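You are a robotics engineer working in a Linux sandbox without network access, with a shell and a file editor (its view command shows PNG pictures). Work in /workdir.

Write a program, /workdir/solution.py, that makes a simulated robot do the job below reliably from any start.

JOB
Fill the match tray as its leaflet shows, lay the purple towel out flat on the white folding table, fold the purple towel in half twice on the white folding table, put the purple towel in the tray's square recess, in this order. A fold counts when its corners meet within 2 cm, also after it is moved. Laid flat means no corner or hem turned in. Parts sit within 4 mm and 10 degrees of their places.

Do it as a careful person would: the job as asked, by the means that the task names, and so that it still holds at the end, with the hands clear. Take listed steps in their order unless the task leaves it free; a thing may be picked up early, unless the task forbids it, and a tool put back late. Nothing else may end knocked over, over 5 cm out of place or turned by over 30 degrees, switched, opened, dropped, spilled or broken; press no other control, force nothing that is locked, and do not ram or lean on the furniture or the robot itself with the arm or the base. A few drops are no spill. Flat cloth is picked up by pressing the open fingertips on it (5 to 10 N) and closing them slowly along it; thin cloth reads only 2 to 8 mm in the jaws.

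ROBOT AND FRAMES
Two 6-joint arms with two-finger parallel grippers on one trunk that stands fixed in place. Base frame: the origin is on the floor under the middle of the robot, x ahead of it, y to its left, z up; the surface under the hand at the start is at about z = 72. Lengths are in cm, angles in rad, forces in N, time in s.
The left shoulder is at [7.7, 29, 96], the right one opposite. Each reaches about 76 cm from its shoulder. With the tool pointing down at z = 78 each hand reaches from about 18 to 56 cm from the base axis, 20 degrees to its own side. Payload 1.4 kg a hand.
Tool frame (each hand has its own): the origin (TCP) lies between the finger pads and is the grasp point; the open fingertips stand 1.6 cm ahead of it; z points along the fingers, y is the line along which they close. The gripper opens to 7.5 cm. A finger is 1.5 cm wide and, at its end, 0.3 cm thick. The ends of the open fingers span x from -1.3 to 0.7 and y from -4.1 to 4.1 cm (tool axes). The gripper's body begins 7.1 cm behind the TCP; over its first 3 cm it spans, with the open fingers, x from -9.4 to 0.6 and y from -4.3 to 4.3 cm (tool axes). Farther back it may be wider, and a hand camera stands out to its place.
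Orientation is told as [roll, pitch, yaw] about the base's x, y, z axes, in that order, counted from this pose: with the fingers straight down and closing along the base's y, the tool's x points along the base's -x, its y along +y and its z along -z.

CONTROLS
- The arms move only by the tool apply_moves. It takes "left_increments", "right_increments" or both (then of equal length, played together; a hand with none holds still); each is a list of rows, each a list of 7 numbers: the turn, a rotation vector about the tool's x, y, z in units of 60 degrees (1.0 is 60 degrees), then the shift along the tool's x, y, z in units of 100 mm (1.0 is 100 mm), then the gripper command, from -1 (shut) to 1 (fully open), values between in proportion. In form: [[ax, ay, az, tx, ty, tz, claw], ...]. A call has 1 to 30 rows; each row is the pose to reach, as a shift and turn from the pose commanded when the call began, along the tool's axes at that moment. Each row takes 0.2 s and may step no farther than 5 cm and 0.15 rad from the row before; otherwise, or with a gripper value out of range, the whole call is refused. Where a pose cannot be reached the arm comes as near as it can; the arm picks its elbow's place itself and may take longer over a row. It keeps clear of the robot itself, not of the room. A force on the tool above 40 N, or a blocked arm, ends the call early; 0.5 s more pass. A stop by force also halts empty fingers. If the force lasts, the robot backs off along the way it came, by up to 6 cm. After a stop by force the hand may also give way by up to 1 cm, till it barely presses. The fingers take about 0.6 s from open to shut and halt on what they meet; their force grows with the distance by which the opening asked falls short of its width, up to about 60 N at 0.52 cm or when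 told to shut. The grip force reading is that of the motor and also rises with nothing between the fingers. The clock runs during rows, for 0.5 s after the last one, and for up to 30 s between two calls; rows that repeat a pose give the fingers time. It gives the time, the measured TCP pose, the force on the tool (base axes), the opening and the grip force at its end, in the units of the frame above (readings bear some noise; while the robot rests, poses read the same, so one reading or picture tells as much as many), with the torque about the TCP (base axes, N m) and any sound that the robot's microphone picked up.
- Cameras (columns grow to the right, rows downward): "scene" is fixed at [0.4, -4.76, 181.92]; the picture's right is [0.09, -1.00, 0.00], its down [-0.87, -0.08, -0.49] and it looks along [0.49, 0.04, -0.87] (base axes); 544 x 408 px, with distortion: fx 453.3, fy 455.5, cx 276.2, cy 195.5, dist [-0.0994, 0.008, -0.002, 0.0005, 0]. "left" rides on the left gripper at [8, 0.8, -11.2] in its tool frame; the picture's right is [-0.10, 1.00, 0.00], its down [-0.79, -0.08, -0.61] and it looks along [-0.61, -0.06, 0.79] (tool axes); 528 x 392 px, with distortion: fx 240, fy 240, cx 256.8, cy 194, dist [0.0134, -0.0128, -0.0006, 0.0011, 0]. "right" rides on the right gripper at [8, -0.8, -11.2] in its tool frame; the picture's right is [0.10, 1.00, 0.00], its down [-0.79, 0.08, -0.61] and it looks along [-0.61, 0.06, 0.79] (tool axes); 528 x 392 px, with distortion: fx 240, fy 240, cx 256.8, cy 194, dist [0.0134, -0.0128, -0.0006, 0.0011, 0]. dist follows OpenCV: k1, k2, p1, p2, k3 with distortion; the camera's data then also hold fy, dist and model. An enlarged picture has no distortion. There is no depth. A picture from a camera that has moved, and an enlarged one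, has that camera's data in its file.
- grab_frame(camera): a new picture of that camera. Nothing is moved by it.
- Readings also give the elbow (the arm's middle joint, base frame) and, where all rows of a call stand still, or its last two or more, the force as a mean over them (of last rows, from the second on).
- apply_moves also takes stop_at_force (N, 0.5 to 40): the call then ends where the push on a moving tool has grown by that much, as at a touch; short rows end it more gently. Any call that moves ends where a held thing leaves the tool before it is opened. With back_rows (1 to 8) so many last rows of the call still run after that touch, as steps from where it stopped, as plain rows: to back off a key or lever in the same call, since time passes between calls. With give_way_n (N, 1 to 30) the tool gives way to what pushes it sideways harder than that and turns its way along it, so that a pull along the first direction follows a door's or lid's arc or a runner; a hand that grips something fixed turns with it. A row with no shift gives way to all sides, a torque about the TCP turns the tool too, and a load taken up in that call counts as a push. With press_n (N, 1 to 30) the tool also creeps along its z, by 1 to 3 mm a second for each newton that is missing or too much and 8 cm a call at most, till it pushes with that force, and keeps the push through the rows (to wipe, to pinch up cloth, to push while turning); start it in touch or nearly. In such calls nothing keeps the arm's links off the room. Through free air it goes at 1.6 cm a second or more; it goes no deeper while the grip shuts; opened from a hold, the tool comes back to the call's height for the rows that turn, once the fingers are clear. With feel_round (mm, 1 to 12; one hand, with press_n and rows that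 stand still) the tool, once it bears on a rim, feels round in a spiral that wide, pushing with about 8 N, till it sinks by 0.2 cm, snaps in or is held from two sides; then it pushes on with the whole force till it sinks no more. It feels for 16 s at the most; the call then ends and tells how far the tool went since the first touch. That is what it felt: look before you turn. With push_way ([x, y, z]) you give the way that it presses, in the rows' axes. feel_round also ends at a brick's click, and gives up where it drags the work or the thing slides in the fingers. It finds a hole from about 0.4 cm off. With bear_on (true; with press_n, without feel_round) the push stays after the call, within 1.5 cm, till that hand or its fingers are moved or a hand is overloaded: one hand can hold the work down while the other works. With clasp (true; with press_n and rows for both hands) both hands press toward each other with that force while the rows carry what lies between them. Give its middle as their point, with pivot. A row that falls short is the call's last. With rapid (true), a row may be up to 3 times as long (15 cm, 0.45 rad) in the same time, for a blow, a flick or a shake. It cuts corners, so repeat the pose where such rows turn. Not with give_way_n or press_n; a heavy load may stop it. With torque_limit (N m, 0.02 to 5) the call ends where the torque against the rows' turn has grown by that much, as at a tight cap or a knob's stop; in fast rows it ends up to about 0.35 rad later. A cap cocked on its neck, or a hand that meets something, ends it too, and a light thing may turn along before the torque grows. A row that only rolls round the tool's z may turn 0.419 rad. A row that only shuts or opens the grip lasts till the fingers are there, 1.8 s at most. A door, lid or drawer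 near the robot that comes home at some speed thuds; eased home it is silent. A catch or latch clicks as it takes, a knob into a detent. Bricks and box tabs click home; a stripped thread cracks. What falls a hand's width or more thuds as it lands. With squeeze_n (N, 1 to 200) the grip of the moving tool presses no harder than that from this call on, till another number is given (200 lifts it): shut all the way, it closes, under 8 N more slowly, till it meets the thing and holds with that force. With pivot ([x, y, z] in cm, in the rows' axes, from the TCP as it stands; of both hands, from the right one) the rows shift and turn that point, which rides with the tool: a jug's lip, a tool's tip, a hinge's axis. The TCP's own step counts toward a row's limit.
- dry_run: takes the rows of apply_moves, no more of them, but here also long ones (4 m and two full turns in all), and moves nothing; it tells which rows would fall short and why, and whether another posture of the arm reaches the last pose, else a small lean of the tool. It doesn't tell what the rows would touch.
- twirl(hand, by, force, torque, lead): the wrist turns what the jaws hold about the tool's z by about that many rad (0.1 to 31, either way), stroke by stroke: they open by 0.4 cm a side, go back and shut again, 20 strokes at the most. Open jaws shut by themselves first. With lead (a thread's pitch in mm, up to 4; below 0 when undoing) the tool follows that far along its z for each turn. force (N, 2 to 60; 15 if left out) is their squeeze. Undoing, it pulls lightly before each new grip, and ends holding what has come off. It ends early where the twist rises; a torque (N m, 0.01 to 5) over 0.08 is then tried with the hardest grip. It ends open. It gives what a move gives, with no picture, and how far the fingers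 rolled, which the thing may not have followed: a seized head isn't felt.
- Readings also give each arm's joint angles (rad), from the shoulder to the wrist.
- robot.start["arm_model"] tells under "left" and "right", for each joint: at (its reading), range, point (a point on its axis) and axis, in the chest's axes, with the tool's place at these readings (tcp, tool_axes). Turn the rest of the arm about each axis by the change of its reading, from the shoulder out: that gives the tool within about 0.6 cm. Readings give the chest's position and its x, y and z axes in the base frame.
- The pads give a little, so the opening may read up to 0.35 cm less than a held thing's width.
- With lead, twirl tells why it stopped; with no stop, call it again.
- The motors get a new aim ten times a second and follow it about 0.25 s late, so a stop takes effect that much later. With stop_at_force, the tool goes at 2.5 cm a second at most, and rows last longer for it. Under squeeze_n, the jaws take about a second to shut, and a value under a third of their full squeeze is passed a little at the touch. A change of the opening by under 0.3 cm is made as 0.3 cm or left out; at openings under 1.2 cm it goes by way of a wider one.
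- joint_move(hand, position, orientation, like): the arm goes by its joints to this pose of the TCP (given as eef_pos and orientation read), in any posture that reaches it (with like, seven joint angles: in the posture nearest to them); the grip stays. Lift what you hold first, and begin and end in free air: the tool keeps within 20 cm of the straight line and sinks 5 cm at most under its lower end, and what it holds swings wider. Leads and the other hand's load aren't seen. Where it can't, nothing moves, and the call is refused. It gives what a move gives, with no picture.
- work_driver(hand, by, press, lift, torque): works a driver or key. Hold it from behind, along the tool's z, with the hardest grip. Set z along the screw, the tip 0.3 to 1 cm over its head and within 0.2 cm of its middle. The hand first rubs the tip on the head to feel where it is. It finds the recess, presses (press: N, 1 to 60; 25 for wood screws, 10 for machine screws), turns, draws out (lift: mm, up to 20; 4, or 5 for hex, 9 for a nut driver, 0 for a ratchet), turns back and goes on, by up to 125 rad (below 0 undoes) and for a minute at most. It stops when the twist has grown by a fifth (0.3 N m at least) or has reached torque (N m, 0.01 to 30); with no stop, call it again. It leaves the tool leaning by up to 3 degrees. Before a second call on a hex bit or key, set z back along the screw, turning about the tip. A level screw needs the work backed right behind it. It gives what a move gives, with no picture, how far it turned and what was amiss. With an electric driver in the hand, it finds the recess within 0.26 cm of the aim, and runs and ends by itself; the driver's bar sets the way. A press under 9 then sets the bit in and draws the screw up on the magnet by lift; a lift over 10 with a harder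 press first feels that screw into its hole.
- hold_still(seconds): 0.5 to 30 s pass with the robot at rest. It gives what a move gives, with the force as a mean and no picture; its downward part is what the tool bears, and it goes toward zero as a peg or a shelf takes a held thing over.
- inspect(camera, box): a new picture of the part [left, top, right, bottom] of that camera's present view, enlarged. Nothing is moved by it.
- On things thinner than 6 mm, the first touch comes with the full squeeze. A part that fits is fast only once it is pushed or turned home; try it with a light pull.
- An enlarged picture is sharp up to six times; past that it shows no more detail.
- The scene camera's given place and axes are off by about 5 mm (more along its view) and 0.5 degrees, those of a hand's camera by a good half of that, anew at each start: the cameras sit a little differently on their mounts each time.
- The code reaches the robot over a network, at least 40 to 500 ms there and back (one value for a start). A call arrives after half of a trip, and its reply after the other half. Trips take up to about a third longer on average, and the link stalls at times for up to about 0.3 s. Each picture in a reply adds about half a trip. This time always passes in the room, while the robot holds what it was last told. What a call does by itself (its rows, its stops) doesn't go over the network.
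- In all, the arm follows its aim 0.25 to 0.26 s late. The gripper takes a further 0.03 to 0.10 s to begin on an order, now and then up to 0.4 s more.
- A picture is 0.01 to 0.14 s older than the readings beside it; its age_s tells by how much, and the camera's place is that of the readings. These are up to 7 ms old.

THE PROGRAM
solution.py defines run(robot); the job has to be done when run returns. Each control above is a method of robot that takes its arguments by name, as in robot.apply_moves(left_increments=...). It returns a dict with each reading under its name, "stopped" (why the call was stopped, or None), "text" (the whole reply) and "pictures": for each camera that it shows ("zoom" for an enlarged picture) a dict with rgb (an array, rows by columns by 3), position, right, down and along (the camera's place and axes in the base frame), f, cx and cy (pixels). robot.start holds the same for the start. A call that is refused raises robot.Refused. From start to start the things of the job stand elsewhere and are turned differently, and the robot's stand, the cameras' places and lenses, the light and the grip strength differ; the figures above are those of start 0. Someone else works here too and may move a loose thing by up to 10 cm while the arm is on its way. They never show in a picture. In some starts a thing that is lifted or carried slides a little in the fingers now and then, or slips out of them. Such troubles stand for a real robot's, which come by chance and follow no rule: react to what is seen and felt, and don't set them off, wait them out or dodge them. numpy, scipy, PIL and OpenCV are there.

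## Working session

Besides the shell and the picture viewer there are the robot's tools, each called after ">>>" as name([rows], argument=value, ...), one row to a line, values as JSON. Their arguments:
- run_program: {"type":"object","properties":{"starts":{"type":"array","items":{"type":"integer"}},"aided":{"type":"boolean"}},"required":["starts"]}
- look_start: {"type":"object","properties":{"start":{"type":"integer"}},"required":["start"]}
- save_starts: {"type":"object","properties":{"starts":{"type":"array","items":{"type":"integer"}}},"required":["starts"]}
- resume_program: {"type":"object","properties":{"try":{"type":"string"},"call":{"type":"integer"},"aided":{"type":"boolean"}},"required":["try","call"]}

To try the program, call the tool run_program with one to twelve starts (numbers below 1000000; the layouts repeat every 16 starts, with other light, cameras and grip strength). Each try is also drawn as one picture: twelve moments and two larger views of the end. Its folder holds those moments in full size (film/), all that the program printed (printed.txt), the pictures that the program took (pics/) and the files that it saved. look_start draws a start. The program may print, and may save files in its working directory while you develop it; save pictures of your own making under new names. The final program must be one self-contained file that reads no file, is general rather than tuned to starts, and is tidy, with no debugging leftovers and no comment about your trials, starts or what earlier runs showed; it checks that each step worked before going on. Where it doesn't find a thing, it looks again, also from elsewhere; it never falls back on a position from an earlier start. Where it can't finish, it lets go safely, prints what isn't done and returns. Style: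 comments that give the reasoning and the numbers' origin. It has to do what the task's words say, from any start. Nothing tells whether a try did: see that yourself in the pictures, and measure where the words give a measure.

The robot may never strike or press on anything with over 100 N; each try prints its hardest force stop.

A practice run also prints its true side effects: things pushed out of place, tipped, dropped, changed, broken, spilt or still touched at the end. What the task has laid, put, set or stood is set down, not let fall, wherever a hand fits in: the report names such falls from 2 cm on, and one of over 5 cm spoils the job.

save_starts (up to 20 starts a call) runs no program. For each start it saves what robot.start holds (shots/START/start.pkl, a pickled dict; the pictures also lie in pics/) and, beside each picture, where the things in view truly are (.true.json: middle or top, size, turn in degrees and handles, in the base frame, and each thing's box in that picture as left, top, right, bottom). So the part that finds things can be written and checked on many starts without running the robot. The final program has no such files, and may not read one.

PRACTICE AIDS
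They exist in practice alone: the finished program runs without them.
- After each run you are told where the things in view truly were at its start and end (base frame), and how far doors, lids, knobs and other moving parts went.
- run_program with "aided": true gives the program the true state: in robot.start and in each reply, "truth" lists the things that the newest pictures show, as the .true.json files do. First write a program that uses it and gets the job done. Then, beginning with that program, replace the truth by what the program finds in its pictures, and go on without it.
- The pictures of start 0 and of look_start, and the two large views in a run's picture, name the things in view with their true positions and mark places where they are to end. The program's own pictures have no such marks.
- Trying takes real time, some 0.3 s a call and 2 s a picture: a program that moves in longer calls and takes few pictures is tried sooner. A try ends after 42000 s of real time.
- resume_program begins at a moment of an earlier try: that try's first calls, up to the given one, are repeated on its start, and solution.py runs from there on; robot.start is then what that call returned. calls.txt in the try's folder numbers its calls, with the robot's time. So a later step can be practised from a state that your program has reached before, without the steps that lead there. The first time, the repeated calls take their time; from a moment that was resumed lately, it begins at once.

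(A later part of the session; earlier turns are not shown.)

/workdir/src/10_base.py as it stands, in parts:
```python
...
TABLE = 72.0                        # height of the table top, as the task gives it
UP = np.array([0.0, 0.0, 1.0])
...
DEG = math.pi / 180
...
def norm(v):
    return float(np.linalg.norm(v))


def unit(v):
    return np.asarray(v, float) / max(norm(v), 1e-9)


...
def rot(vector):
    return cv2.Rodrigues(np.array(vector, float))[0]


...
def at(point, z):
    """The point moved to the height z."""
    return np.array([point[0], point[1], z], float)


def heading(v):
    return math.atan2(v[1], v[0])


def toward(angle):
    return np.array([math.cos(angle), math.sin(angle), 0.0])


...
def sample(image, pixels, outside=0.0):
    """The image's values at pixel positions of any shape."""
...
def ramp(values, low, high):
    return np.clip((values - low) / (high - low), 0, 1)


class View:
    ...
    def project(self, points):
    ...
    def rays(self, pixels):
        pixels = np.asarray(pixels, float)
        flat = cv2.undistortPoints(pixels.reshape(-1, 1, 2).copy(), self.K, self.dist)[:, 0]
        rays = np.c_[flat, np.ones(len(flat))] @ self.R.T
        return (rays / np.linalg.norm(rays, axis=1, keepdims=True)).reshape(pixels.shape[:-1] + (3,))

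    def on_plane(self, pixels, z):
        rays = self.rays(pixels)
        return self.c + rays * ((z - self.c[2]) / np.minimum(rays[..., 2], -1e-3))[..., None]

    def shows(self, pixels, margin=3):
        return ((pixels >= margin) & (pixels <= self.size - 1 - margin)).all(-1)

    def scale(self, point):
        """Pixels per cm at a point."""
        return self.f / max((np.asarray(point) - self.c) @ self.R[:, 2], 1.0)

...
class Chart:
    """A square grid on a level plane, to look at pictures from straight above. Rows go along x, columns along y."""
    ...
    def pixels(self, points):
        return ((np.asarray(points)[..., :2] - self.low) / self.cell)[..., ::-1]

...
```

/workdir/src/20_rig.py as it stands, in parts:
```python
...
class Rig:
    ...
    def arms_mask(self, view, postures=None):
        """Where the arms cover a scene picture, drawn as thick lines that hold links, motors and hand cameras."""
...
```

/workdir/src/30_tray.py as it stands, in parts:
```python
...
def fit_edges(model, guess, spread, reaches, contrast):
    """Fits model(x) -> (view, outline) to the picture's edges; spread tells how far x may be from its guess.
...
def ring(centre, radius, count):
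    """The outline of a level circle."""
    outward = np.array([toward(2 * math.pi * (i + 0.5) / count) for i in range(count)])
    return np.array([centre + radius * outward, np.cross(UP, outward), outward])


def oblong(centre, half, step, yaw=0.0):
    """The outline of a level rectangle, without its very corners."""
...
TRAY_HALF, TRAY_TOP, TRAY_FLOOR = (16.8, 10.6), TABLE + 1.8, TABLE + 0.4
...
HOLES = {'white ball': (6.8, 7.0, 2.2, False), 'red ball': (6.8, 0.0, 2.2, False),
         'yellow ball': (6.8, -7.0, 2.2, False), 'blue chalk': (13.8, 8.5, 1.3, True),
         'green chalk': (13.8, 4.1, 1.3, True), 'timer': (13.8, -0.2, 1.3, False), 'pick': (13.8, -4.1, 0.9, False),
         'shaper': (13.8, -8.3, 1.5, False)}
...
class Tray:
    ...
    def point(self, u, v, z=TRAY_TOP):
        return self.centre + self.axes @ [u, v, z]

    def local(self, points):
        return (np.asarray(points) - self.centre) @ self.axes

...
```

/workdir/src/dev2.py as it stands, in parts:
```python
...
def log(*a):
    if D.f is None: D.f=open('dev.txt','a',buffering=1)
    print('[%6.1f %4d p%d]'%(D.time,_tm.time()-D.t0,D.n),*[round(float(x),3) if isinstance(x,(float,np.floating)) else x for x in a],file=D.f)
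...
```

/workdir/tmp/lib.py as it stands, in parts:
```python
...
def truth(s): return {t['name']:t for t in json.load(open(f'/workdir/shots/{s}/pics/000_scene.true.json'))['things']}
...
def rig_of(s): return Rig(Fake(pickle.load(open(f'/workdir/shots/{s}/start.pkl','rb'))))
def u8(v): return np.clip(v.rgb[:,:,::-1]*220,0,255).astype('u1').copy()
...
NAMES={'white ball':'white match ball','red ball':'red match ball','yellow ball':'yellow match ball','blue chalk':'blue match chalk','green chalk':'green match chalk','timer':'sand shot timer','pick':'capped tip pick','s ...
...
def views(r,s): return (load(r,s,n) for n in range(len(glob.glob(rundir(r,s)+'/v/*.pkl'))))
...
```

View /workdir/tmp/a.png

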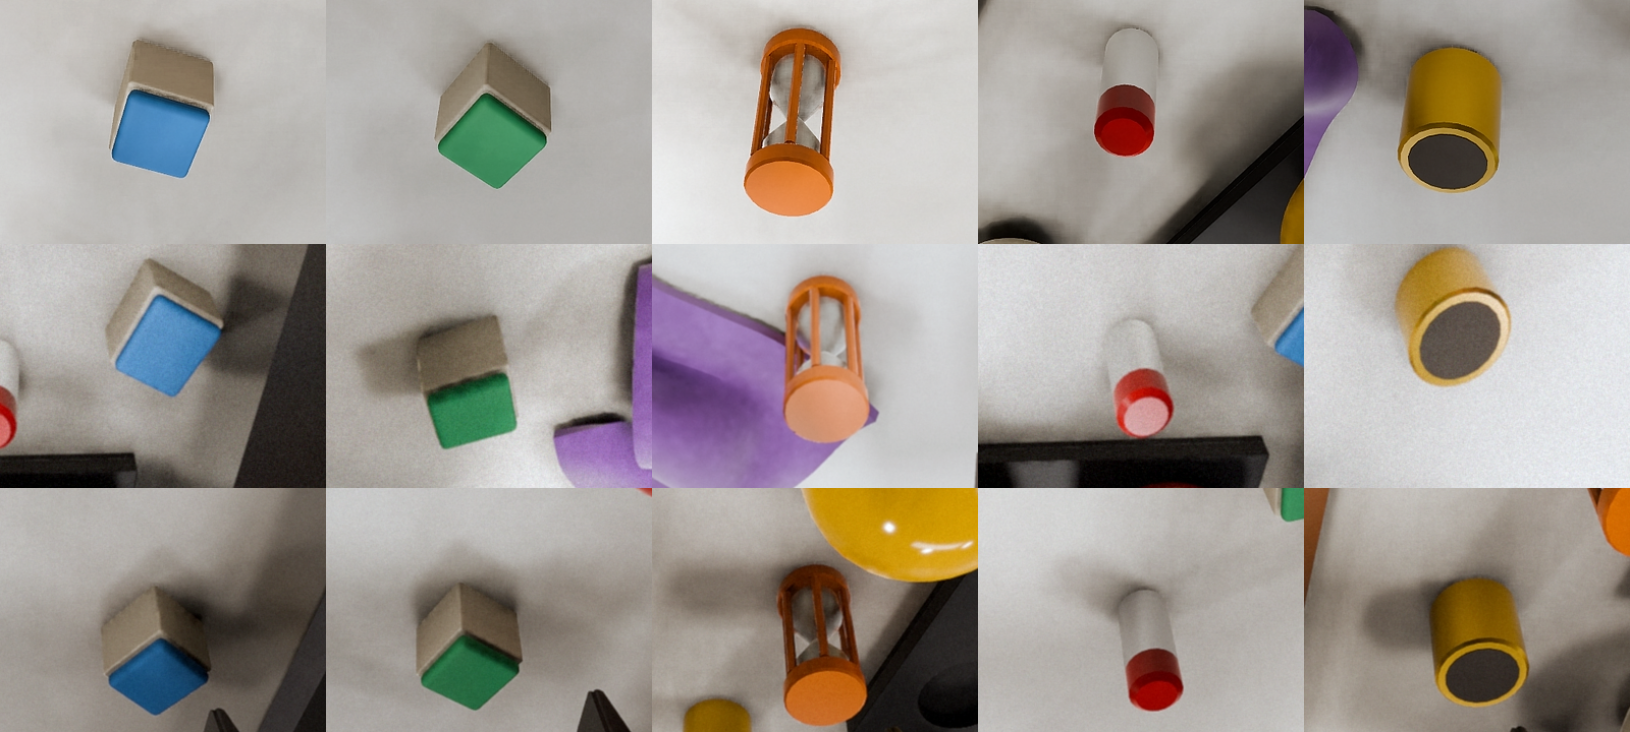

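```bash
cd /workdir && cat > src/40_parts.py <<'E'


# ---------------------------------------------------------------------------------------------- seeing the parts
# In the leaflet's order. Each part has its half width, its height, its colour (hue, spread, least saturation) and the
# prisms that make its outline: half width, lower and upper end, and whether it bears that colour. The prisms were
# fitted to enlarged pictures, so they allow for the rounded rims.

BALL = 3.075
CHALK = [(1.10, 2.4, 2.68, True), (1.18, 0.03, 2.35, False)]
KINDS = {
    'white ball': (BALL, 2 * BALL, None, []),
    'red ball': (BALL, 2 * BALL, (2, 13, 0.5), []),
    'yellow ball': (BALL, 2 * BALL, (42, 11, 0.45), []),
    'blue chalk': (1.2, 2.7, (209, 18, 0.3), CHALK),
    'green chalk': (1.2, 2.7, (141, 20, 0.28), CHALK),
    'timer': (1.2, 5.0, (24, 10, 0.42), [(1.19, 4.5, 4.97, True), (1.19, 0.03, 0.5, True)]),
    'pick': (0.8, 4.2, (2, 13, 0.36), [(0.79, 3.0, 4.1, True), (0.78, 0.05, 2.9, False)]),
    'shaper': (1.4, 3.0, (42, 10, 0.42), [(1.39, 0.05, 2.92, True)]),
}


def hull_mask(view, points, margin=0.0):
    """The part of a picture that a convex body with these points covers, with a margin in cm."""
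    mask = np.zeros(view.rgb.shape[:2], np.uint8)
    if ((points - view.c) @ view.R[:, 2]).max() > 1:
        hull = cv2.convexHull(np.clip(view.project(points), -9000, 9000).round().astype(np.int32))
        cv2.fillConvexPoly(mask, hull, 1)
        if margin:
            cv2.polylines(mask, [hull], True, 1, int(min(2 * margin * view.scale(points.mean(0)), 200)) + 1)
    return mask


def hull_area(pixels):
    """The area and the middle of the convex hull of some pixels."""
    m = cv2.moments(cv2.convexHull(np.reshape(pixels, (-1, 2)).astype(np.float32)))
    return m['m00'], np.array([m['m10'], m['m01']]) / max(m['m00'], 1e-9)


class Part:
    """A part and what is known of it: its middle and its own axes (z is its upward axis), or None for both."""

    def __init__(self, name):
        self.name = name
        self.half, self.height, self.colour, self.prisms = KINDS[name]
        self.ball, self.square = not self.prisms, HOLES[name][3]
        self.centre = self.axes = None
        self.seen_from = math.inf
        self.seated = False

    def seat(self, tray):
        """Where its middle belongs. A ball rests on the rim of its hole, the rest on the tray's floor."""
        u, v, size, _ = HOLES[self.name]
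        return tray.point(u, v, TRAY_TOP + math.sqrt(BALL ** 2 - size ** 2) if self.ball else TRAY_FLOOR + self.height / 2)

    def tint(self, view):
        if self.colour:
            return view.tint(*self.colour, 0.12)
        return (ramp(view.hsv[..., 1], 0.3, 0.24) * ramp(view.hsv[..., 2], 0.2, 0.3)).astype(np.float32)

    def outline(self, eye):
        """The outline in the part's own axes as seen from the point eye, and which of its points are coloured."""
        if self.ball:
            way, share = unit(eye), BALL / norm(eye)
            across = unit(np.cross(way, [0.1, 1.0, 0.2]))
            edges = ring(np.zeros(3), BALL * math.sqrt(1 - share ** 2), 48) @ np.array([across, np.cross(way, across), way])
            edges[0] += way * BALL * share
            return edges, np.ones(48, bool)
        pieces, coloured = [], []
        for half, low, high, tinted in self.prisms:
            low, high = low - self.height / 2, high - self.height / 2
            rim = oblong(np.zeros(3), (half, half), 0.25) if self.square else ring(np.zeros(3), half, 36)
            near = ((eye - rim[0]) * rim[2]).sum(1) > 0
            # On the near side the outline follows the lower rim, on the far side the upper one.
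            rim[0, :, 2] = np.where(near == (eye[2] > high), low, high)
            own = [rim if tinted else rim[:, near]]
            if self.square:
                sides = sorted((toward((i + 0.5) * math.pi / 2) for i in range(4)), key=lambda d: np.cross(eye, d)[2])
                sides, radius = sides[::3], half * math.sqrt(2) - 0.05
            else:
                spread = math.acos(min(1.0, half / max(norm(eye[:2]), 1e-6)))
                sides, radius = [toward(heading(eye) + k * spread) for k in (-1, 1)], half
            if norm(eye[:2]) > 3 * half:
                own += [np.array([[at(radius * side, z)], [UP], [side]])
                        for side in sides for z in np.arange(low + 0.2, high - 0.15, 0.2)]
            pieces += own
            coloured += [tinted] * sum(piece.shape[1] for piece in own)
        return np.concatenate(pieces, 1), np.array(coloured)

    def contour(self, view, centre, axes, coloured_only=False):
        """Points on its outline when it lies so."""
        edges, coloured = self.outline((view.c - centre) @ axes)
        return centre + edges[0][coloured | (not coloured_only)] @ axes.T

    def fit(self, view, centre, axes, shift, turn, reaches):
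        """Fits the outline to a picture, given how far the guess may be off in shift and turn (3 numbers each).

        Returns the middle, the axes and how much of the outline fits.
        """
        tint = self.tint(view)
        x = np.zeros(6)
        spread = np.maximum(np.r_[shift, turn], 1e-4)
        # The plain body is hard to tell from shadows, so it joins in only for the last, short search.
        for stage in reaches[:-1], reaches[-1:]:
            edges, coloured = self.outline((view.c - centre - x[:3]) @ rot(x[3:]) @ axes)
            if len(stage) > 1:
                edges, coloured = edges[:, coloured], coloured[coloured]

            def model(change):
                moved = edges @ (rot(change[3:]) @ axes).T
                moved[0] += centre + change[:3]
                return view, moved

            def contrast(inner, outer, deep):
                step = np.linalg.norm(inner - outer, axis=-1)
                if not self.colour:
                    return 3 * step * (sample(tint, deep) > 0.5)
                paler = np.linalg.norm(outer / (outer.sum(-1, keepdims=True) + 0.1)
                                       - inner / (inner.sum(-1, keepdims=True) + 0.1), axis=-1)
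                return np.where(coloured[:, None], (step + 2 * paler) / 3 * (sample(tint, deep) > 0.4), step)

            x, quality = fit_edges(model, x, spread, stage, contrast)
        return centre + x[:3], rot(x[3:]) @ axes, quality

    def sightings(self, view, blocked):
        """Where a picture may show the part standing on the table: a list of (likeness, middle, yaw)."""
        if not self.colour:
            return self.pale_sightings(view, blocked)
        mask = ((self.tint(view) > 0.5) & (blocked == 0)).astype(np.uint8)
        mask = cv2.morphologyEx(mask, cv2.MORPH_CLOSE, np.ones((3, 3), np.uint8))
        found = []
        for blob in cv2.findContours(mask, cv2.RETR_EXTERNAL, cv2.CHAIN_APPROX_NONE)[0]:
            area, middle = hull_area(blob)
            if area < 8 or view.rays(middle)[2] > -0.3:
                continue
            level = TABLE + self.height / 2
            centre, yaw = view.on_plane(middle, level), 0.0
            if self.square:
                top = view.on_plane(blob[:, 0], TABLE + self.height)[:, :2]
                yaw = cv2.minAreaRect(top.astype(np.float32))[2] * DEG
            for _ in range(2):
                expected, own = hull_area(view.project(self.contour(view, centre, rot([0, 0, yaw]), True)))
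                centre = centre + view.on_plane(middle, level) - view.on_plane(own, level)
            shape = hull_mask(view, self.contour(view, centre, rot([0, 0, yaw]), True))
            covered = cv2.fillConvexPoly(np.zeros_like(shape), cv2.convexHull(blob), 1)
            found.append(((shape & covered).sum() / max((shape | covered).sum(), 1), centre, yaw))
        return found

    def pale_sightings(self, view, blocked):
        """The white ball has no colour to go by, so every place is tried for a round, faint edge with white inside."""
        corners = view.on_plane([(0, 0), (view.size[0], 0), view.size, (0, view.size[1])], TABLE + BALL)
        chart = Chart(np.maximum(corners.min(0)[:2], (10, -75)), np.minimum(corners.max(0)[:2], (75, 75)), 0.3)
        centres = np.c_[chart.xy.reshape(-1, 2), np.full(chart.xy[..., 0].size, TABLE + BALL)]
        pale = self.tint(view) * (blocked == 0)
        centres = centres[sample(pale, view.project(centres)) > 0.5]
        if not len(centres):
            return []
        ways = (centres - view.c) / np.linalg.norm(centres - view.c, axis=1, keepdims=True)
        across = np.cross(ways, view.R[:, 1])
        across /= np.linalg.norm(across, axis=1, keepdims=True)
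        middle = view.project(centres)
        axes = [view.project(centres + BALL * d) - view.project(centres - BALL * d) for d in (across, np.cross(ways, across))]
        smooth = cv2.GaussianBlur(np.log(view.rgb + 0.1), (0, 0), max(0.8, 0.1 * view.scale(np.median(centres, 0))))
        score, inside = np.zeros(len(centres)), np.zeros(len(centres))
        for angle in np.arange(20) * math.pi / 10:
            spoke = (axes[0] * math.cos(angle) + axes[1] * math.sin(angle)) / 2
            colours = [sample(smooth, middle + k * spoke) for k in (0.76, 0.92, 1.08)]
            # A soft shadow changes as much just inside the circle as across it; the ball's rim does not.
            edge = np.linalg.norm(colours[2] - colours[1], axis=1) - 0.5 * np.linalg.norm(colours[1] - colours[0], axis=1)
            score += np.clip(edge / 0.05, -0.5, 1) * view.shows(middle + 1.08 * spoke) / 20
            inside += (sample(pale, middle + 0.76 * spoke) + sample(pale, middle + 0.4 * spoke)) / 40
        score *= ramp(inside, 0.6, 0.9)
        found = []
        for _ in range(3):
            found.append((score.max(), centres[score.argmax()], 0.0))
            score[np.linalg.norm(centres - found[-1][1], axis=1) < BALL] = 0
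        return found
E
cat > tmp/t4.py <<'E'
exec(open('/workdir/tmp/lib.py').read())
# coarse detection on start pictures + run 7 views
def test(v,T,label,off=np.zeros(3)):
    tt=T['wooden match tray'];tray=Tray(*(np.array(tt['centre'])+off)[:2],(tt['yaw']+90)*DEG)
    box=np.r_[tray.corners(),tray.corners()-1.8*UP];tm=hull_mask(v,box,1.0);o=label+' '
    for n in KINDS:
        p=Part(n);c=np.array(T[NAMES[n]]['centre'])+off
        S=p.sightings(v,v.hidden|(tm if n in('green chalk','timer','shaper') else 0))
        S=[x for x in S if tray.local(x[1])[0]<28 and x[1][0]>12 and abs(x[1][1])<65]
        good=[x for x in S if norm((x[1]-c)[:2])<3];bad=[x for x in S if norm((x[1]-c)[:2])>=3]
        px=v.project(c);vis=v.shows(px) and sample(v.hidden,px[None])[0]==0
        g=max(good,key=lambda x:x[0]) if good else None
        o+='%s %s/%02d|'%(n[:2]+('' if vis else '*'),'%02d(%.1f)'%(g[0]*100,norm((g[1]-c)[:2])) if g else '--',100*max([x[0] for x in bad]+[0]))
    print(o)
t0=time.time()
for s in range(16):
    rig=rig_of(s);v=rig.scene;v.hidden=rig.arms_mask(v);T=truth(s)
    if all(NAMES[n] in T for n in NAMES): test(v,T,'%2d'%s)
print(time.time()-t0)
for s in (0,2,3,5,7,12):
    for v in views(7,s):
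        if v.tag in('scene','survey'): test(v,v.truth,'%2d %s'%(s,v.tag[:3]))
E
python3 tmp/t4.py
```

```text
 0 wh 88(2.7)/83|re 94(1.8)/04|ye 84(1.8)/10|bl 61(1.4)/00|gr 58(1.5)/03|ti* 22(1.9)/13|pi 71(1.5)/09|sh 35(1.3)/25|
 1 wh* --/76|re 90(0.4)/03|ye 90(0.6)/13|bl 65(0.2)/00|gr 53(0.2)/02|ti 67(0.2)/35|pi 39(0.6)/09|sh 53(0.3)/26|
 2 wh --/78|re 97(0.7)/05|ye 92(0.6)/45|bl 61(0.5)/00|gr* --/00|ti 68(0.6)/22|pi 60(0.5)/10|sh 59(0.4)/30|
 3 wh* --/73|re 87(1.3)/00|ye 82(1.5)/00|bl 73(1.3)/00|gr 28(1.1)/00|ti* --/00|pi 50(1.2)/10|sh* --/29|
 4 wh --/85|re 92(1.4)/04|ye 81(1.4)/21|bl 68(1.0)/00|gr 46(1.0)/02|ti 60(1.1)/00|pi 65(1.0)/09|sh 73(1.0)/24|
 5 wh --/97|re 63(0.2)/00|ye 91(1.1)/43|bl* --/00|gr 40(1.2)/00|ti 54(2.0)/16|pi 34(1.3)/15|sh 58(1.5)/32|
 6 wh 81(1.0)/81|re 79(0.6)/00|ye 86(0.7)/00|bl 70(0.6)/00|gr* --/02|ti 59(0.8)/00|pi --/11|sh 14(1.0)/26|
 7 wh --/80|re 79(1.4)/05|ye 90(0.8)/18|bl* --/00|gr* --/03|ti 70(0.6)/38|pi 66(0.5)/10|sh 55(0.4)/27|
 8 wh* --/89|re* 43(1.5)/06|ye 91(0.3)/33|bl 57(0.6)/00|gr* --/00|ti 43(1.3)/15|pi 65(0.4)/30|sh 55(0.9)/34|
 9 wh 87(2.3)/88|re 96(2.0)/04|ye 92(2.2)/30|bl 92(1.7)/00|gr 58(1.4)/00|ti 64(2.0)/00|pi 48(1.8)/10|sh 63(1.4)/32|
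10 wh --/78|re 91(0.2)/00|ye* 08(2.2)/19|bl 70(0.0)/00|gr 54(0.0)/02|ti* 22(0.8)/29|pi 45(0.1)/08|sh 50(0.4)/30|
11 wh --/85|re 92(1.0)/04|ye 93(1.2)/44|bl 23(1.1)/00|gr 60(0.9)/00|ti 53(2.9)/00|pi 64(1.1)/10|sh 60(0.8)/32|
12 wh 100(1.5)/86|re 88(1.5)/02|ye 75(0.9)/36|bl 75(1.0)/00|gr 48(0.9)/02|ti 54(1.2)/14|pi 51(1.0)/10|sh 42(0.4)/37|
13 wh 94(1.3)/81|re* --/04|ye 88(1.3)/18|bl 77(0.9)/00|gr 64(0.9)/02|ti 61(1.1)/00|pi 66(1.1)/43|sh 66(0.9)/26|
14 wh 82(2.8)/81|re 95(2.4)/00|ye 47(2.1)/00|bl 80(2.3)/00|gr 48(2.1)/02|ti* --/00|pi* --/08|sh --/53|
15 wh 91(0.7)/84|re 96(0.9)/00|ye 92(1.0)/13|bl 56(0.9)/00|gr 51(0.9)/02|ti 63(1.0)/28|pi* --/09|sh 57(0.8)/26|
5.736083507537842
 0 sce wh 85(1.3)/73|re 91(0.8)/03|ye 88(1.2)/44|bl 61(1.3)/00|gr 56(1.1)/01|ti 47(1.3)/17|pi 54(1.2)/09|sh 33(1.8)/28|
 0 sce wh 93(1.4)/70|re 91(0.9)/05|ye 91(1.2)/18|bl 84(1.3)/00|gr 77(1.1)/00|ti 83(1.4)/28|pi 75(1.3)/08|sh 61(1.7)/29|
 0 sur wh 88(1.4)/84|re 95(0.3)/07|ye 93(0.5)/19|bl 80(0.5)/00|gr 80(0.2)/00|ti 76(0.6)/19|pi 82(1.0)/08|sh 62(1.0)/27|
 0 sur wh --/73|re* --/00|ye* --/23|bl 95(0.8)/00|gr 90(0.6)/04|ti 90(0.8)/00|pi* --/00|sh 80(1.3)/00|
 2 sce wh --/76|re 96(0.8)/04|ye 93(0.9)/41|bl 59(0.8)/00|gr 57(0.9)/00|ti 68(0.8)/00|pi 60(0.7)/11|sh 58(0.9)/32|
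 2 sce wh 81(1.1)/79|re 97(0.8)/07|ye 95(1.0)/34|bl 91(0.7)/00|gr 83(0.6)/00|ti 89(0.6)/13|pi 81(0.6)/09|sh 88(1.1)/31|
 2 sur wh --/90|re 91(1.1)/08|ye 92(1.5)/10|bl 90(1.0)/00|gr 89(0.9)/00|ti 90(0.9)/61|pi 87(1.0)/09|sh* 16(2.9)/30|
 2 sur wh 94(1.7)/00|re* --/00|ye* --/75|bl* --/00|gr* --/00|ti* --/21|pi* --/00|sh 90(1.5)/39|
 3 sce wh --/90|re 87(0.3)/00|ye 51(0.8)/13|bl 55(0.3)/00|gr 30(0.3)/00|ti 25(0.7)/00|pi --/09|sh --/40|
 3 sce wh 83(0.1)/69|re 88(0.3)/00|ye 18(2.0)/11|bl 78(0.1)/00|gr 50(0.1)/00|ti 33(1.0)/00|pi 20(0.4)/08|sh --/56|
 3 sur wh 72(1.3)/72|re 92(0.7)/06|ye 86(0.6)/14|bl* --/00|gr 65(0.3)/00|ti* --/17|pi 84(0.4)/08|sh 47(0.2)/30|
 3 sur wh 79(0.4)/78|re* --/00|ye* 63(2.1)/21|bl* --/00|gr 63(0.7)/00|ti 09(2.9)/12|pi* --/00|sh 75(0.6)/49|
 5 sce wh* --/96|re 81(1.3)/00|ye 92(1.1)/60|bl* --/00|gr 41(0.5)/00|ti 17(1.5)/54|pi 39(0.6)/12|sh 48(0.3)/32|
 5 sce wh* --/87|re 84(1.4)/06|ye 94(0.8)/21|bl* --/00|gr 78(0.3)/00|ti 88(1.1)/00|pi 72(0.4)/11|sh 64(0.4)/32|
 5 sur wh 78(2.3)/78|re 94(1.4)/05|ye 92(1.4)/23|bl 83(1.1)/00|gr 75(1.1)/46|ti 90(1.4)/13|pi 67(1.3)/08|sh 78(1.5)/29|
 5 sur wh 100(1.4)/64|re* --/05|ye* --/23|bl* --/00|gr* --/14|ti* --/00|pi 72(0.9)/00|sh 85(1.3)/00|
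 7 sce wh --/85|re 75(0.8)/03|ye 92(0.4)/42|bl 65(0.6)/00|gr 59(0.5)/03|ti 72(0.5)/22|pi 61(0.6)/11|sh 52(0.9)/26|
 7 sce wh 75(0.3)/67|re 74(0.6)/05|ye 94(0.4)/34|bl 83(0.6)/00|gr 78(0.5)/00|ti 86(0.5)/38|pi 73(0.5)/10|sh 79(0.6)/27|
 7 sur wh --/72|re 93(0.9)/07|ye 92(0.8)/24|bl 67(1.2)/00|gr 68(1.1)/00|ti 80(1.0)/26|pi 79(0.8)/08|sh 78(1.0)/26|
 7 sur wh* --/68|re* --/00|ye* --/22|bl 91(1.1)/00|gr 84(1.1)/06|ti 92(0.8)/00|pi* --/00|sh 84(0.8)/00|
12 sce wh 89(0.8)/90|re 82(0.7)/03|ye 58(0.2)/38|bl 55(0.4)/00|gr 33(0.4)/02|ti --/00|pi 60(0.4)/11|sh 36(0.5)/44|
12 sce wh 93(0.5)/87|re 84(0.5)/04|ye 67(0.2)/37|bl 70(0.3)/00|gr 65(0.3)/00|ti 35(1.0)/05|pi 71(0.4)/09|sh 52(0.5)/36|
12 sur wh 96(0.9)/84|re 86(1.1)/01|ye 73(0.5)/21|bl 72(0.7)/00|gr 76(0.7)/26|ti 80(0.7)/05|pi 25(0.4)/09|sh 70(1.0)/42|
12 sur wh 100(0.5)/68|re* --/00|ye 90(0.6)/22|bl 85(0.5)/00|gr* --/56|ti* --/00|pi* --/00|sh 76(0.4)/31|
```

```bash
cd /workdir && cat > tmp/t5.py <<'E'
exec(open('/workdir/tmp/lib.py').read())
ims=[]
def crop(v,c):
    px=v.project(np.array(c));r=int(7*v.scale(np.array(c)))
    if not v.shows(px) or sample(v.hidden,px[None])[0]:return
    a=cv2.getRectSubPix(u8(v),(2*r,2*r),tuple(px));w=np.log((v.smooth[...,0]+v.smooth[...,1])/2+.05)-np.log(v.smooth[...,2]+.05)
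    b=cv2.getRectSubPix(np.clip(w*800+60,0,255).astype('u1'),(2*r,2*r),tuple(px))
    ims.append(np.hstack([cv2.resize(a,(130,130)),cv2.cvtColor(cv2.resize(b,(130,130)),cv2.COLOR_GRAY2BGR)]))
for s in range(16):
    rig=rig_of(s);v=rig.scene;v.hidden=rig.arms_mask(v);crop(v,truth(s)['white match ball']['centre'])
for s in (0,2,3,5,7,12):
    for v in list(views(7,s))[-11:]:
        if v.tag in('scene','survey','white ball'): crop(v,v.truth['white match ball']['centre'])
while len(ims)%6:ims.append(ims[0]*0)
cv2.imwrite('tmp/a.png',np.vstack([np.hstack(ims[i:i+6]) for i in range(0,len(ims),6)]))
E
python3 tmp/t5.py
```

```text
(no output)
```

View /workdir/tmp/a.png

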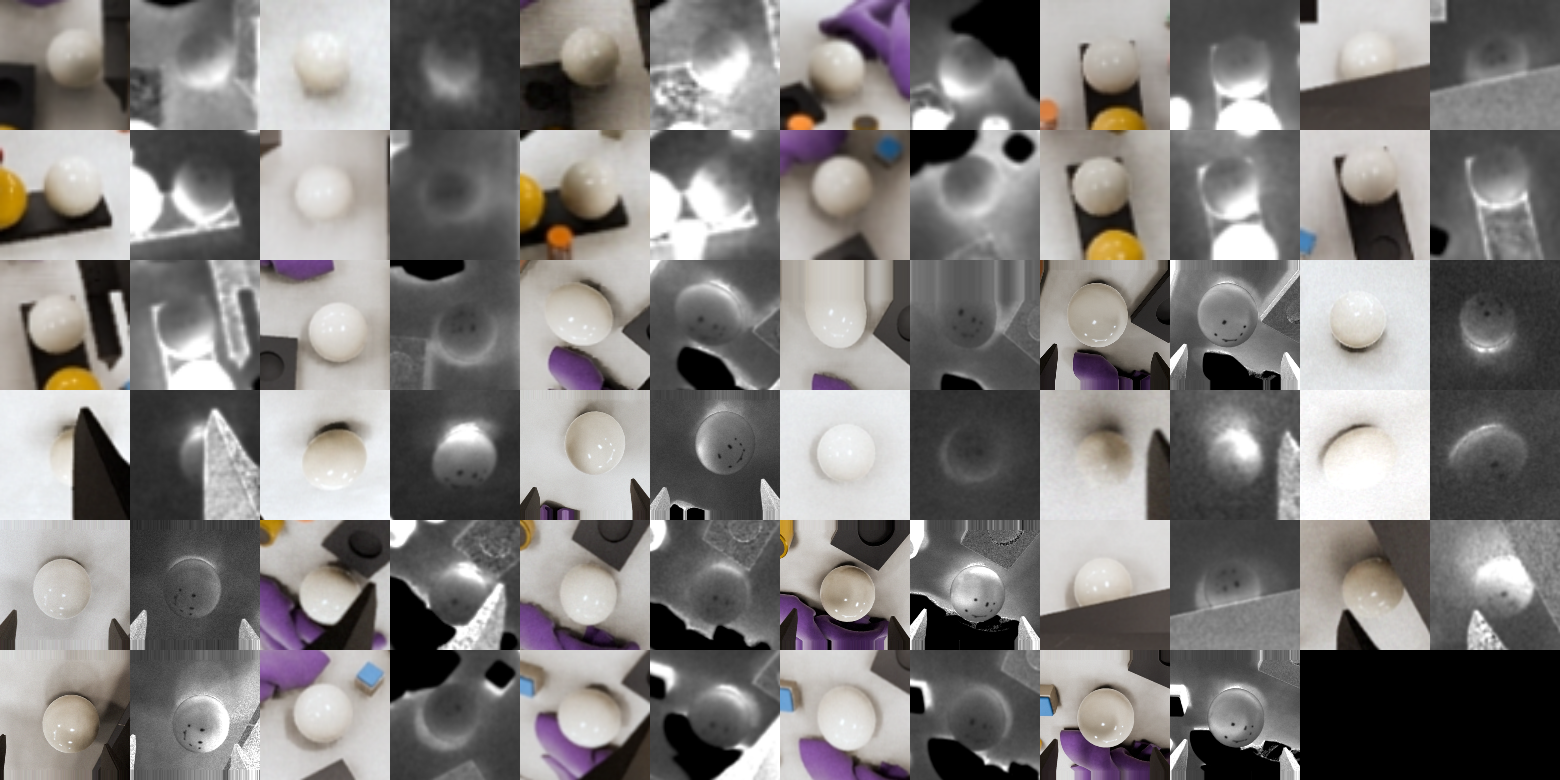

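```bash
cd /workdir && python3 - <<'E'
s=open('src/40_parts.py').read()
a=s.index("        smooth = cv2.GaussianBlur(np.log(");b=s.index("        score *= ramp(inside")
s=s[:a]+'''        blur, logs = max(0.8, 0.12 * view.scale(np.median(centres, 0))), np.log(view.rgb + 0.1)
        detail = cv2.GaussianBlur(logs, (0, 0), blur) - cv2.GaussianBlur(logs, (0, 0), 3 * blur)    # no soft shadows
        gy, gx = np.gradient(detail, axis=(0, 1))
        # The edge's direction at twice its angle, so that it is the same for a light ball and a dark one.
        grain = np.dstack([(gx * gx - gy * gy).sum(-1), (2 * gx * gy).sum(-1)])
        grain /= (gx * gx + gy * gy).sum(-1, keepdims=True) + np.float32(0.003 / blur) ** 2
        score, inside = np.zeros(len(centres)), np.zeros(len(centres))
        for angle in np.arange(32) * math.pi / 16:
            spoke = (axes[0] * math.cos(angle) + axes[1] * math.sin(angle)) / 2
            tx, ty = (axes[1] * math.cos(angle) - axes[0] * math.sin(angle)).T
            a, b = sample(grain, middle + spoke).T
            agreement = (a * (ty * ty - tx * tx) - 2 * b * tx * ty) / (tx * tx + ty * ty)
            score += agreement * abs(agreement) / 32
            inside += sample(pale, middle + 0.7 * spoke) / 32
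'''+s[b:]
s=s.replace("score *= ramp(inside, 0.6, 0.9)","score *= ramp(inside, 0.5, 0.85)")
s=s.replace("return (ramp(view.hsv[..., 1], 0.3, 0.24) * ramp(view.hsv[..., 2], 0.2, 0.3))","return (ramp(view.hsv[..., 1], 0.4, 0.32) * ramp(view.hsv[..., 2], 0.25, 0.35))")
s=s.replace("(42, 11, 0.45)","(43, 12, 0.33)").replace("(42, 10, 0.42)","(43, 11, 0.36)").replace("(24, 10, 0.42)","(24, 10, 0.36)")
open('src/40_parts.py','w').write(s)
E
python3 tmp/t4.py | awk -F'|' '{printf "%s|%s|%s|%s", $1,$3,$6,$8; if (NR%2==0) print ""; else printf "      "}'
```

```text
 0 wh --/40|ye 82(1.7)/17|ti* 43(1.6)/13|sh 47(1.3)/24       1 wh* --/38|ye 86(0.6)/20|ti 77(0.2)/35|sh 64(0.3)/26
 2 wh 51(0.9)/40|ye 86(0.7)/45|ti 72(0.7)/22|sh 65(0.4)/29       3 wh* --/47|ye 85(1.3)/00|ti* --/00|sh* --/25
 4 wh 58(1.1)/34|ye 75(1.4)/28|ti 70(1.1)/57|sh 83(1.1)/24       5 wh 47(1.0)/44|ye 87(1.1)/29|ti 77(1.0)/00|sh 61(1.5)/30
 6 wh 42(0.9)/00|ye 84(0.7)/13|ti 70(0.8)/23|sh 30(0.8)/24       7 wh --/40|ye 89(0.8)/25|ti 76(0.6)/36|sh 58(0.5)/27
 8 wh* --/40|ye 89(0.3)/33|ti 44(1.2)/18|sh 61(0.8)/32       9 wh 59(2.5)/39|ye 90(2.2)/30|ti 68(2.0)/00|sh 69(1.2)/31
10 wh 67(0.2)/35|ye* 09(2.3)/24|ti* 23(0.8)/36|sh 57(0.3)/31      11 wh 33(1.6)/46|ye 89(1.2)/44|ti --/44|sh 66(0.8)/60
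12 wh 80(1.2)/35|ye 88(1.0)/40|ti 68(1.1)/22|sh 49(0.4)/35      13 wh 64(1.3)/40|ye 86(1.2)/25|ti 73(1.1)/21|sh 78(1.0)/26
14 wh 42(2.1)/35|ye 56(2.2)/00|ti* --/13|sh --/51      15 wh 62(0.9)/34|ye 88(0.9)/19|ti 71(1.0)/35|sh 66(0.7)/26
4.559414625167847|||       0 sce wh 69(1.4)/39|ye 87(1.1)/44|ti 68(1.2)/18|sh 48(1.7)/27
 0 sce wh 74(1.6)/28|ye 92(1.1)/40|ti 85(1.3)/29|sh 68(1.7)/27       0 sur wh 56(1.1)/35|ye 90(0.5)/25|ti 86(0.6)/21|sh 71(0.9)/27
 0 sur wh --/26|ye* --/27|ti 94(0.8)/00|sh 82(1.3)/00       2 sce wh 49(1.5)/38|ye 86(0.9)/43|ti 69(0.8)/12|sh 61(0.9)/30
 2 sce wh 64(1.1)/30|ye 95(1.0)/34|ti 91(0.7)/14|sh 92(1.1)/31       2 sur wh --/00|ye 90(1.5)/10|ti 95(0.9)/62|sh* 16(2.9)/29
 2 sur wh 69(2.0)/32|ye* --/75|ti* --/21|sh 95(1.7)/38       3 sce wh 61(0.2)/53|ye 93(0.2)/48|ti 42(0.5)/00|sh --/30
 3 sce wh 66(0.2)/57|ye 51(1.0)/20|ti 44(0.8)/00|sh --/56       3 sur wh 46(0.7)/00|ye 91(0.7)/16|ti* --/20|sh 49(0.2)/27
 3 sur wh 42(0.3)/00|ye* 65(2.2)/25|ti 17(2.4)/20|sh 82(0.6)/48       5 sce wh* --/53|ye 87(1.1)/29|ti 80(1.7)/00|sh 50(0.3)/32
 5 sce wh* --/40|ye 92(0.8)/30|ti 86(1.1)/02|sh 66(0.4)/32       5 sur wh 42(0.8)/31|ye 96(1.4)/27|ti 93(1.4)/16|sh 83(1.5)/28
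 5 sur wh 64(0.5)/00|ye* --/25|ti* --/00|sh 88(1.3)/00       7 sce wh --/46|ye 89(0.5)/42|ti 73(0.5)/31|sh 67(0.6)/25
 7 sce wh 42(0.4)/45|ye 93(0.4)/36|ti 89(0.5)/40|sh 85(0.6)/26       7 sur wh 45(1.1)/35|ye 87(0.8)/27|ti 84(0.9)/26|sh 83(1.0)/26
 7 sur wh* --/26|ye* --/24|ti 95(0.9)/18|sh 89(0.8)/00      12 sce wh 65(0.5)/50|ye 83(0.2)/42|ti 28(0.7)/00|sh 42(0.6)/35
12 sce wh 70(0.2)/46|ye 88(0.2)/40|ti 43(0.9)/28|sh 57(0.5)/33      12 sur wh 63(0.5)/31|ye 89(0.6)/25|ti 87(0.7)/11|sh 76(1.0)/37
12 sur wh 65(0.5)/32|ye 95(0.6)/26|ti* --/17|sh 82(0.5)/30      
```

```bash
cd /workdir && cat > tmp/t6.py <<'E'
exec(open('/workdir/tmp/lib.py').read())
ims=[]
def test(v,T):
    p=Part('white ball');c=np.array(T['white match ball']['centre'])
    tt=T['wooden match tray'];tray=Tray(*tt['centre'][:2],(tt['yaw']+90)*DEG)
    for sc,x,_ in p.sightings(v,v.hidden):
        if sc<.38 or not(tray.local(x)[0]<28 and x[0]>12 and abs(x[1])<65):continue
        px=v.project(x);r=int(7*v.scale(x));x2,_,q=p.fit(v,x,np.eye(3),[.5,.5,.3],[0,0,0],(.5,.3,.15))
        im=cv2.resize(cv2.getRectSubPix(u8(v),(2*r,2*r),tuple(px)),(150,150));cv2.putText(im,'%d %d'%(sc*100,q*100),(2,16),0,.6,(0,160,0) if norm((x-c)[:2])<3 else (0,0,255),2);ims.append(im)
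for s in (0,2,3,5,7,12):
    for v in list(views(7,s))[-13:]:
        if v.tag in('scene','survey'): test(v,v.truth)
while len(ims)%10:ims.append(ims[0]*0)
cv2.imwrite('tmp/a.png',np.vstack([np.hstack(ims[i:i+10]) for i in range(0,len(ims),10)]))
E
python3 tmp/t6.py
```

```text
(no output)
```

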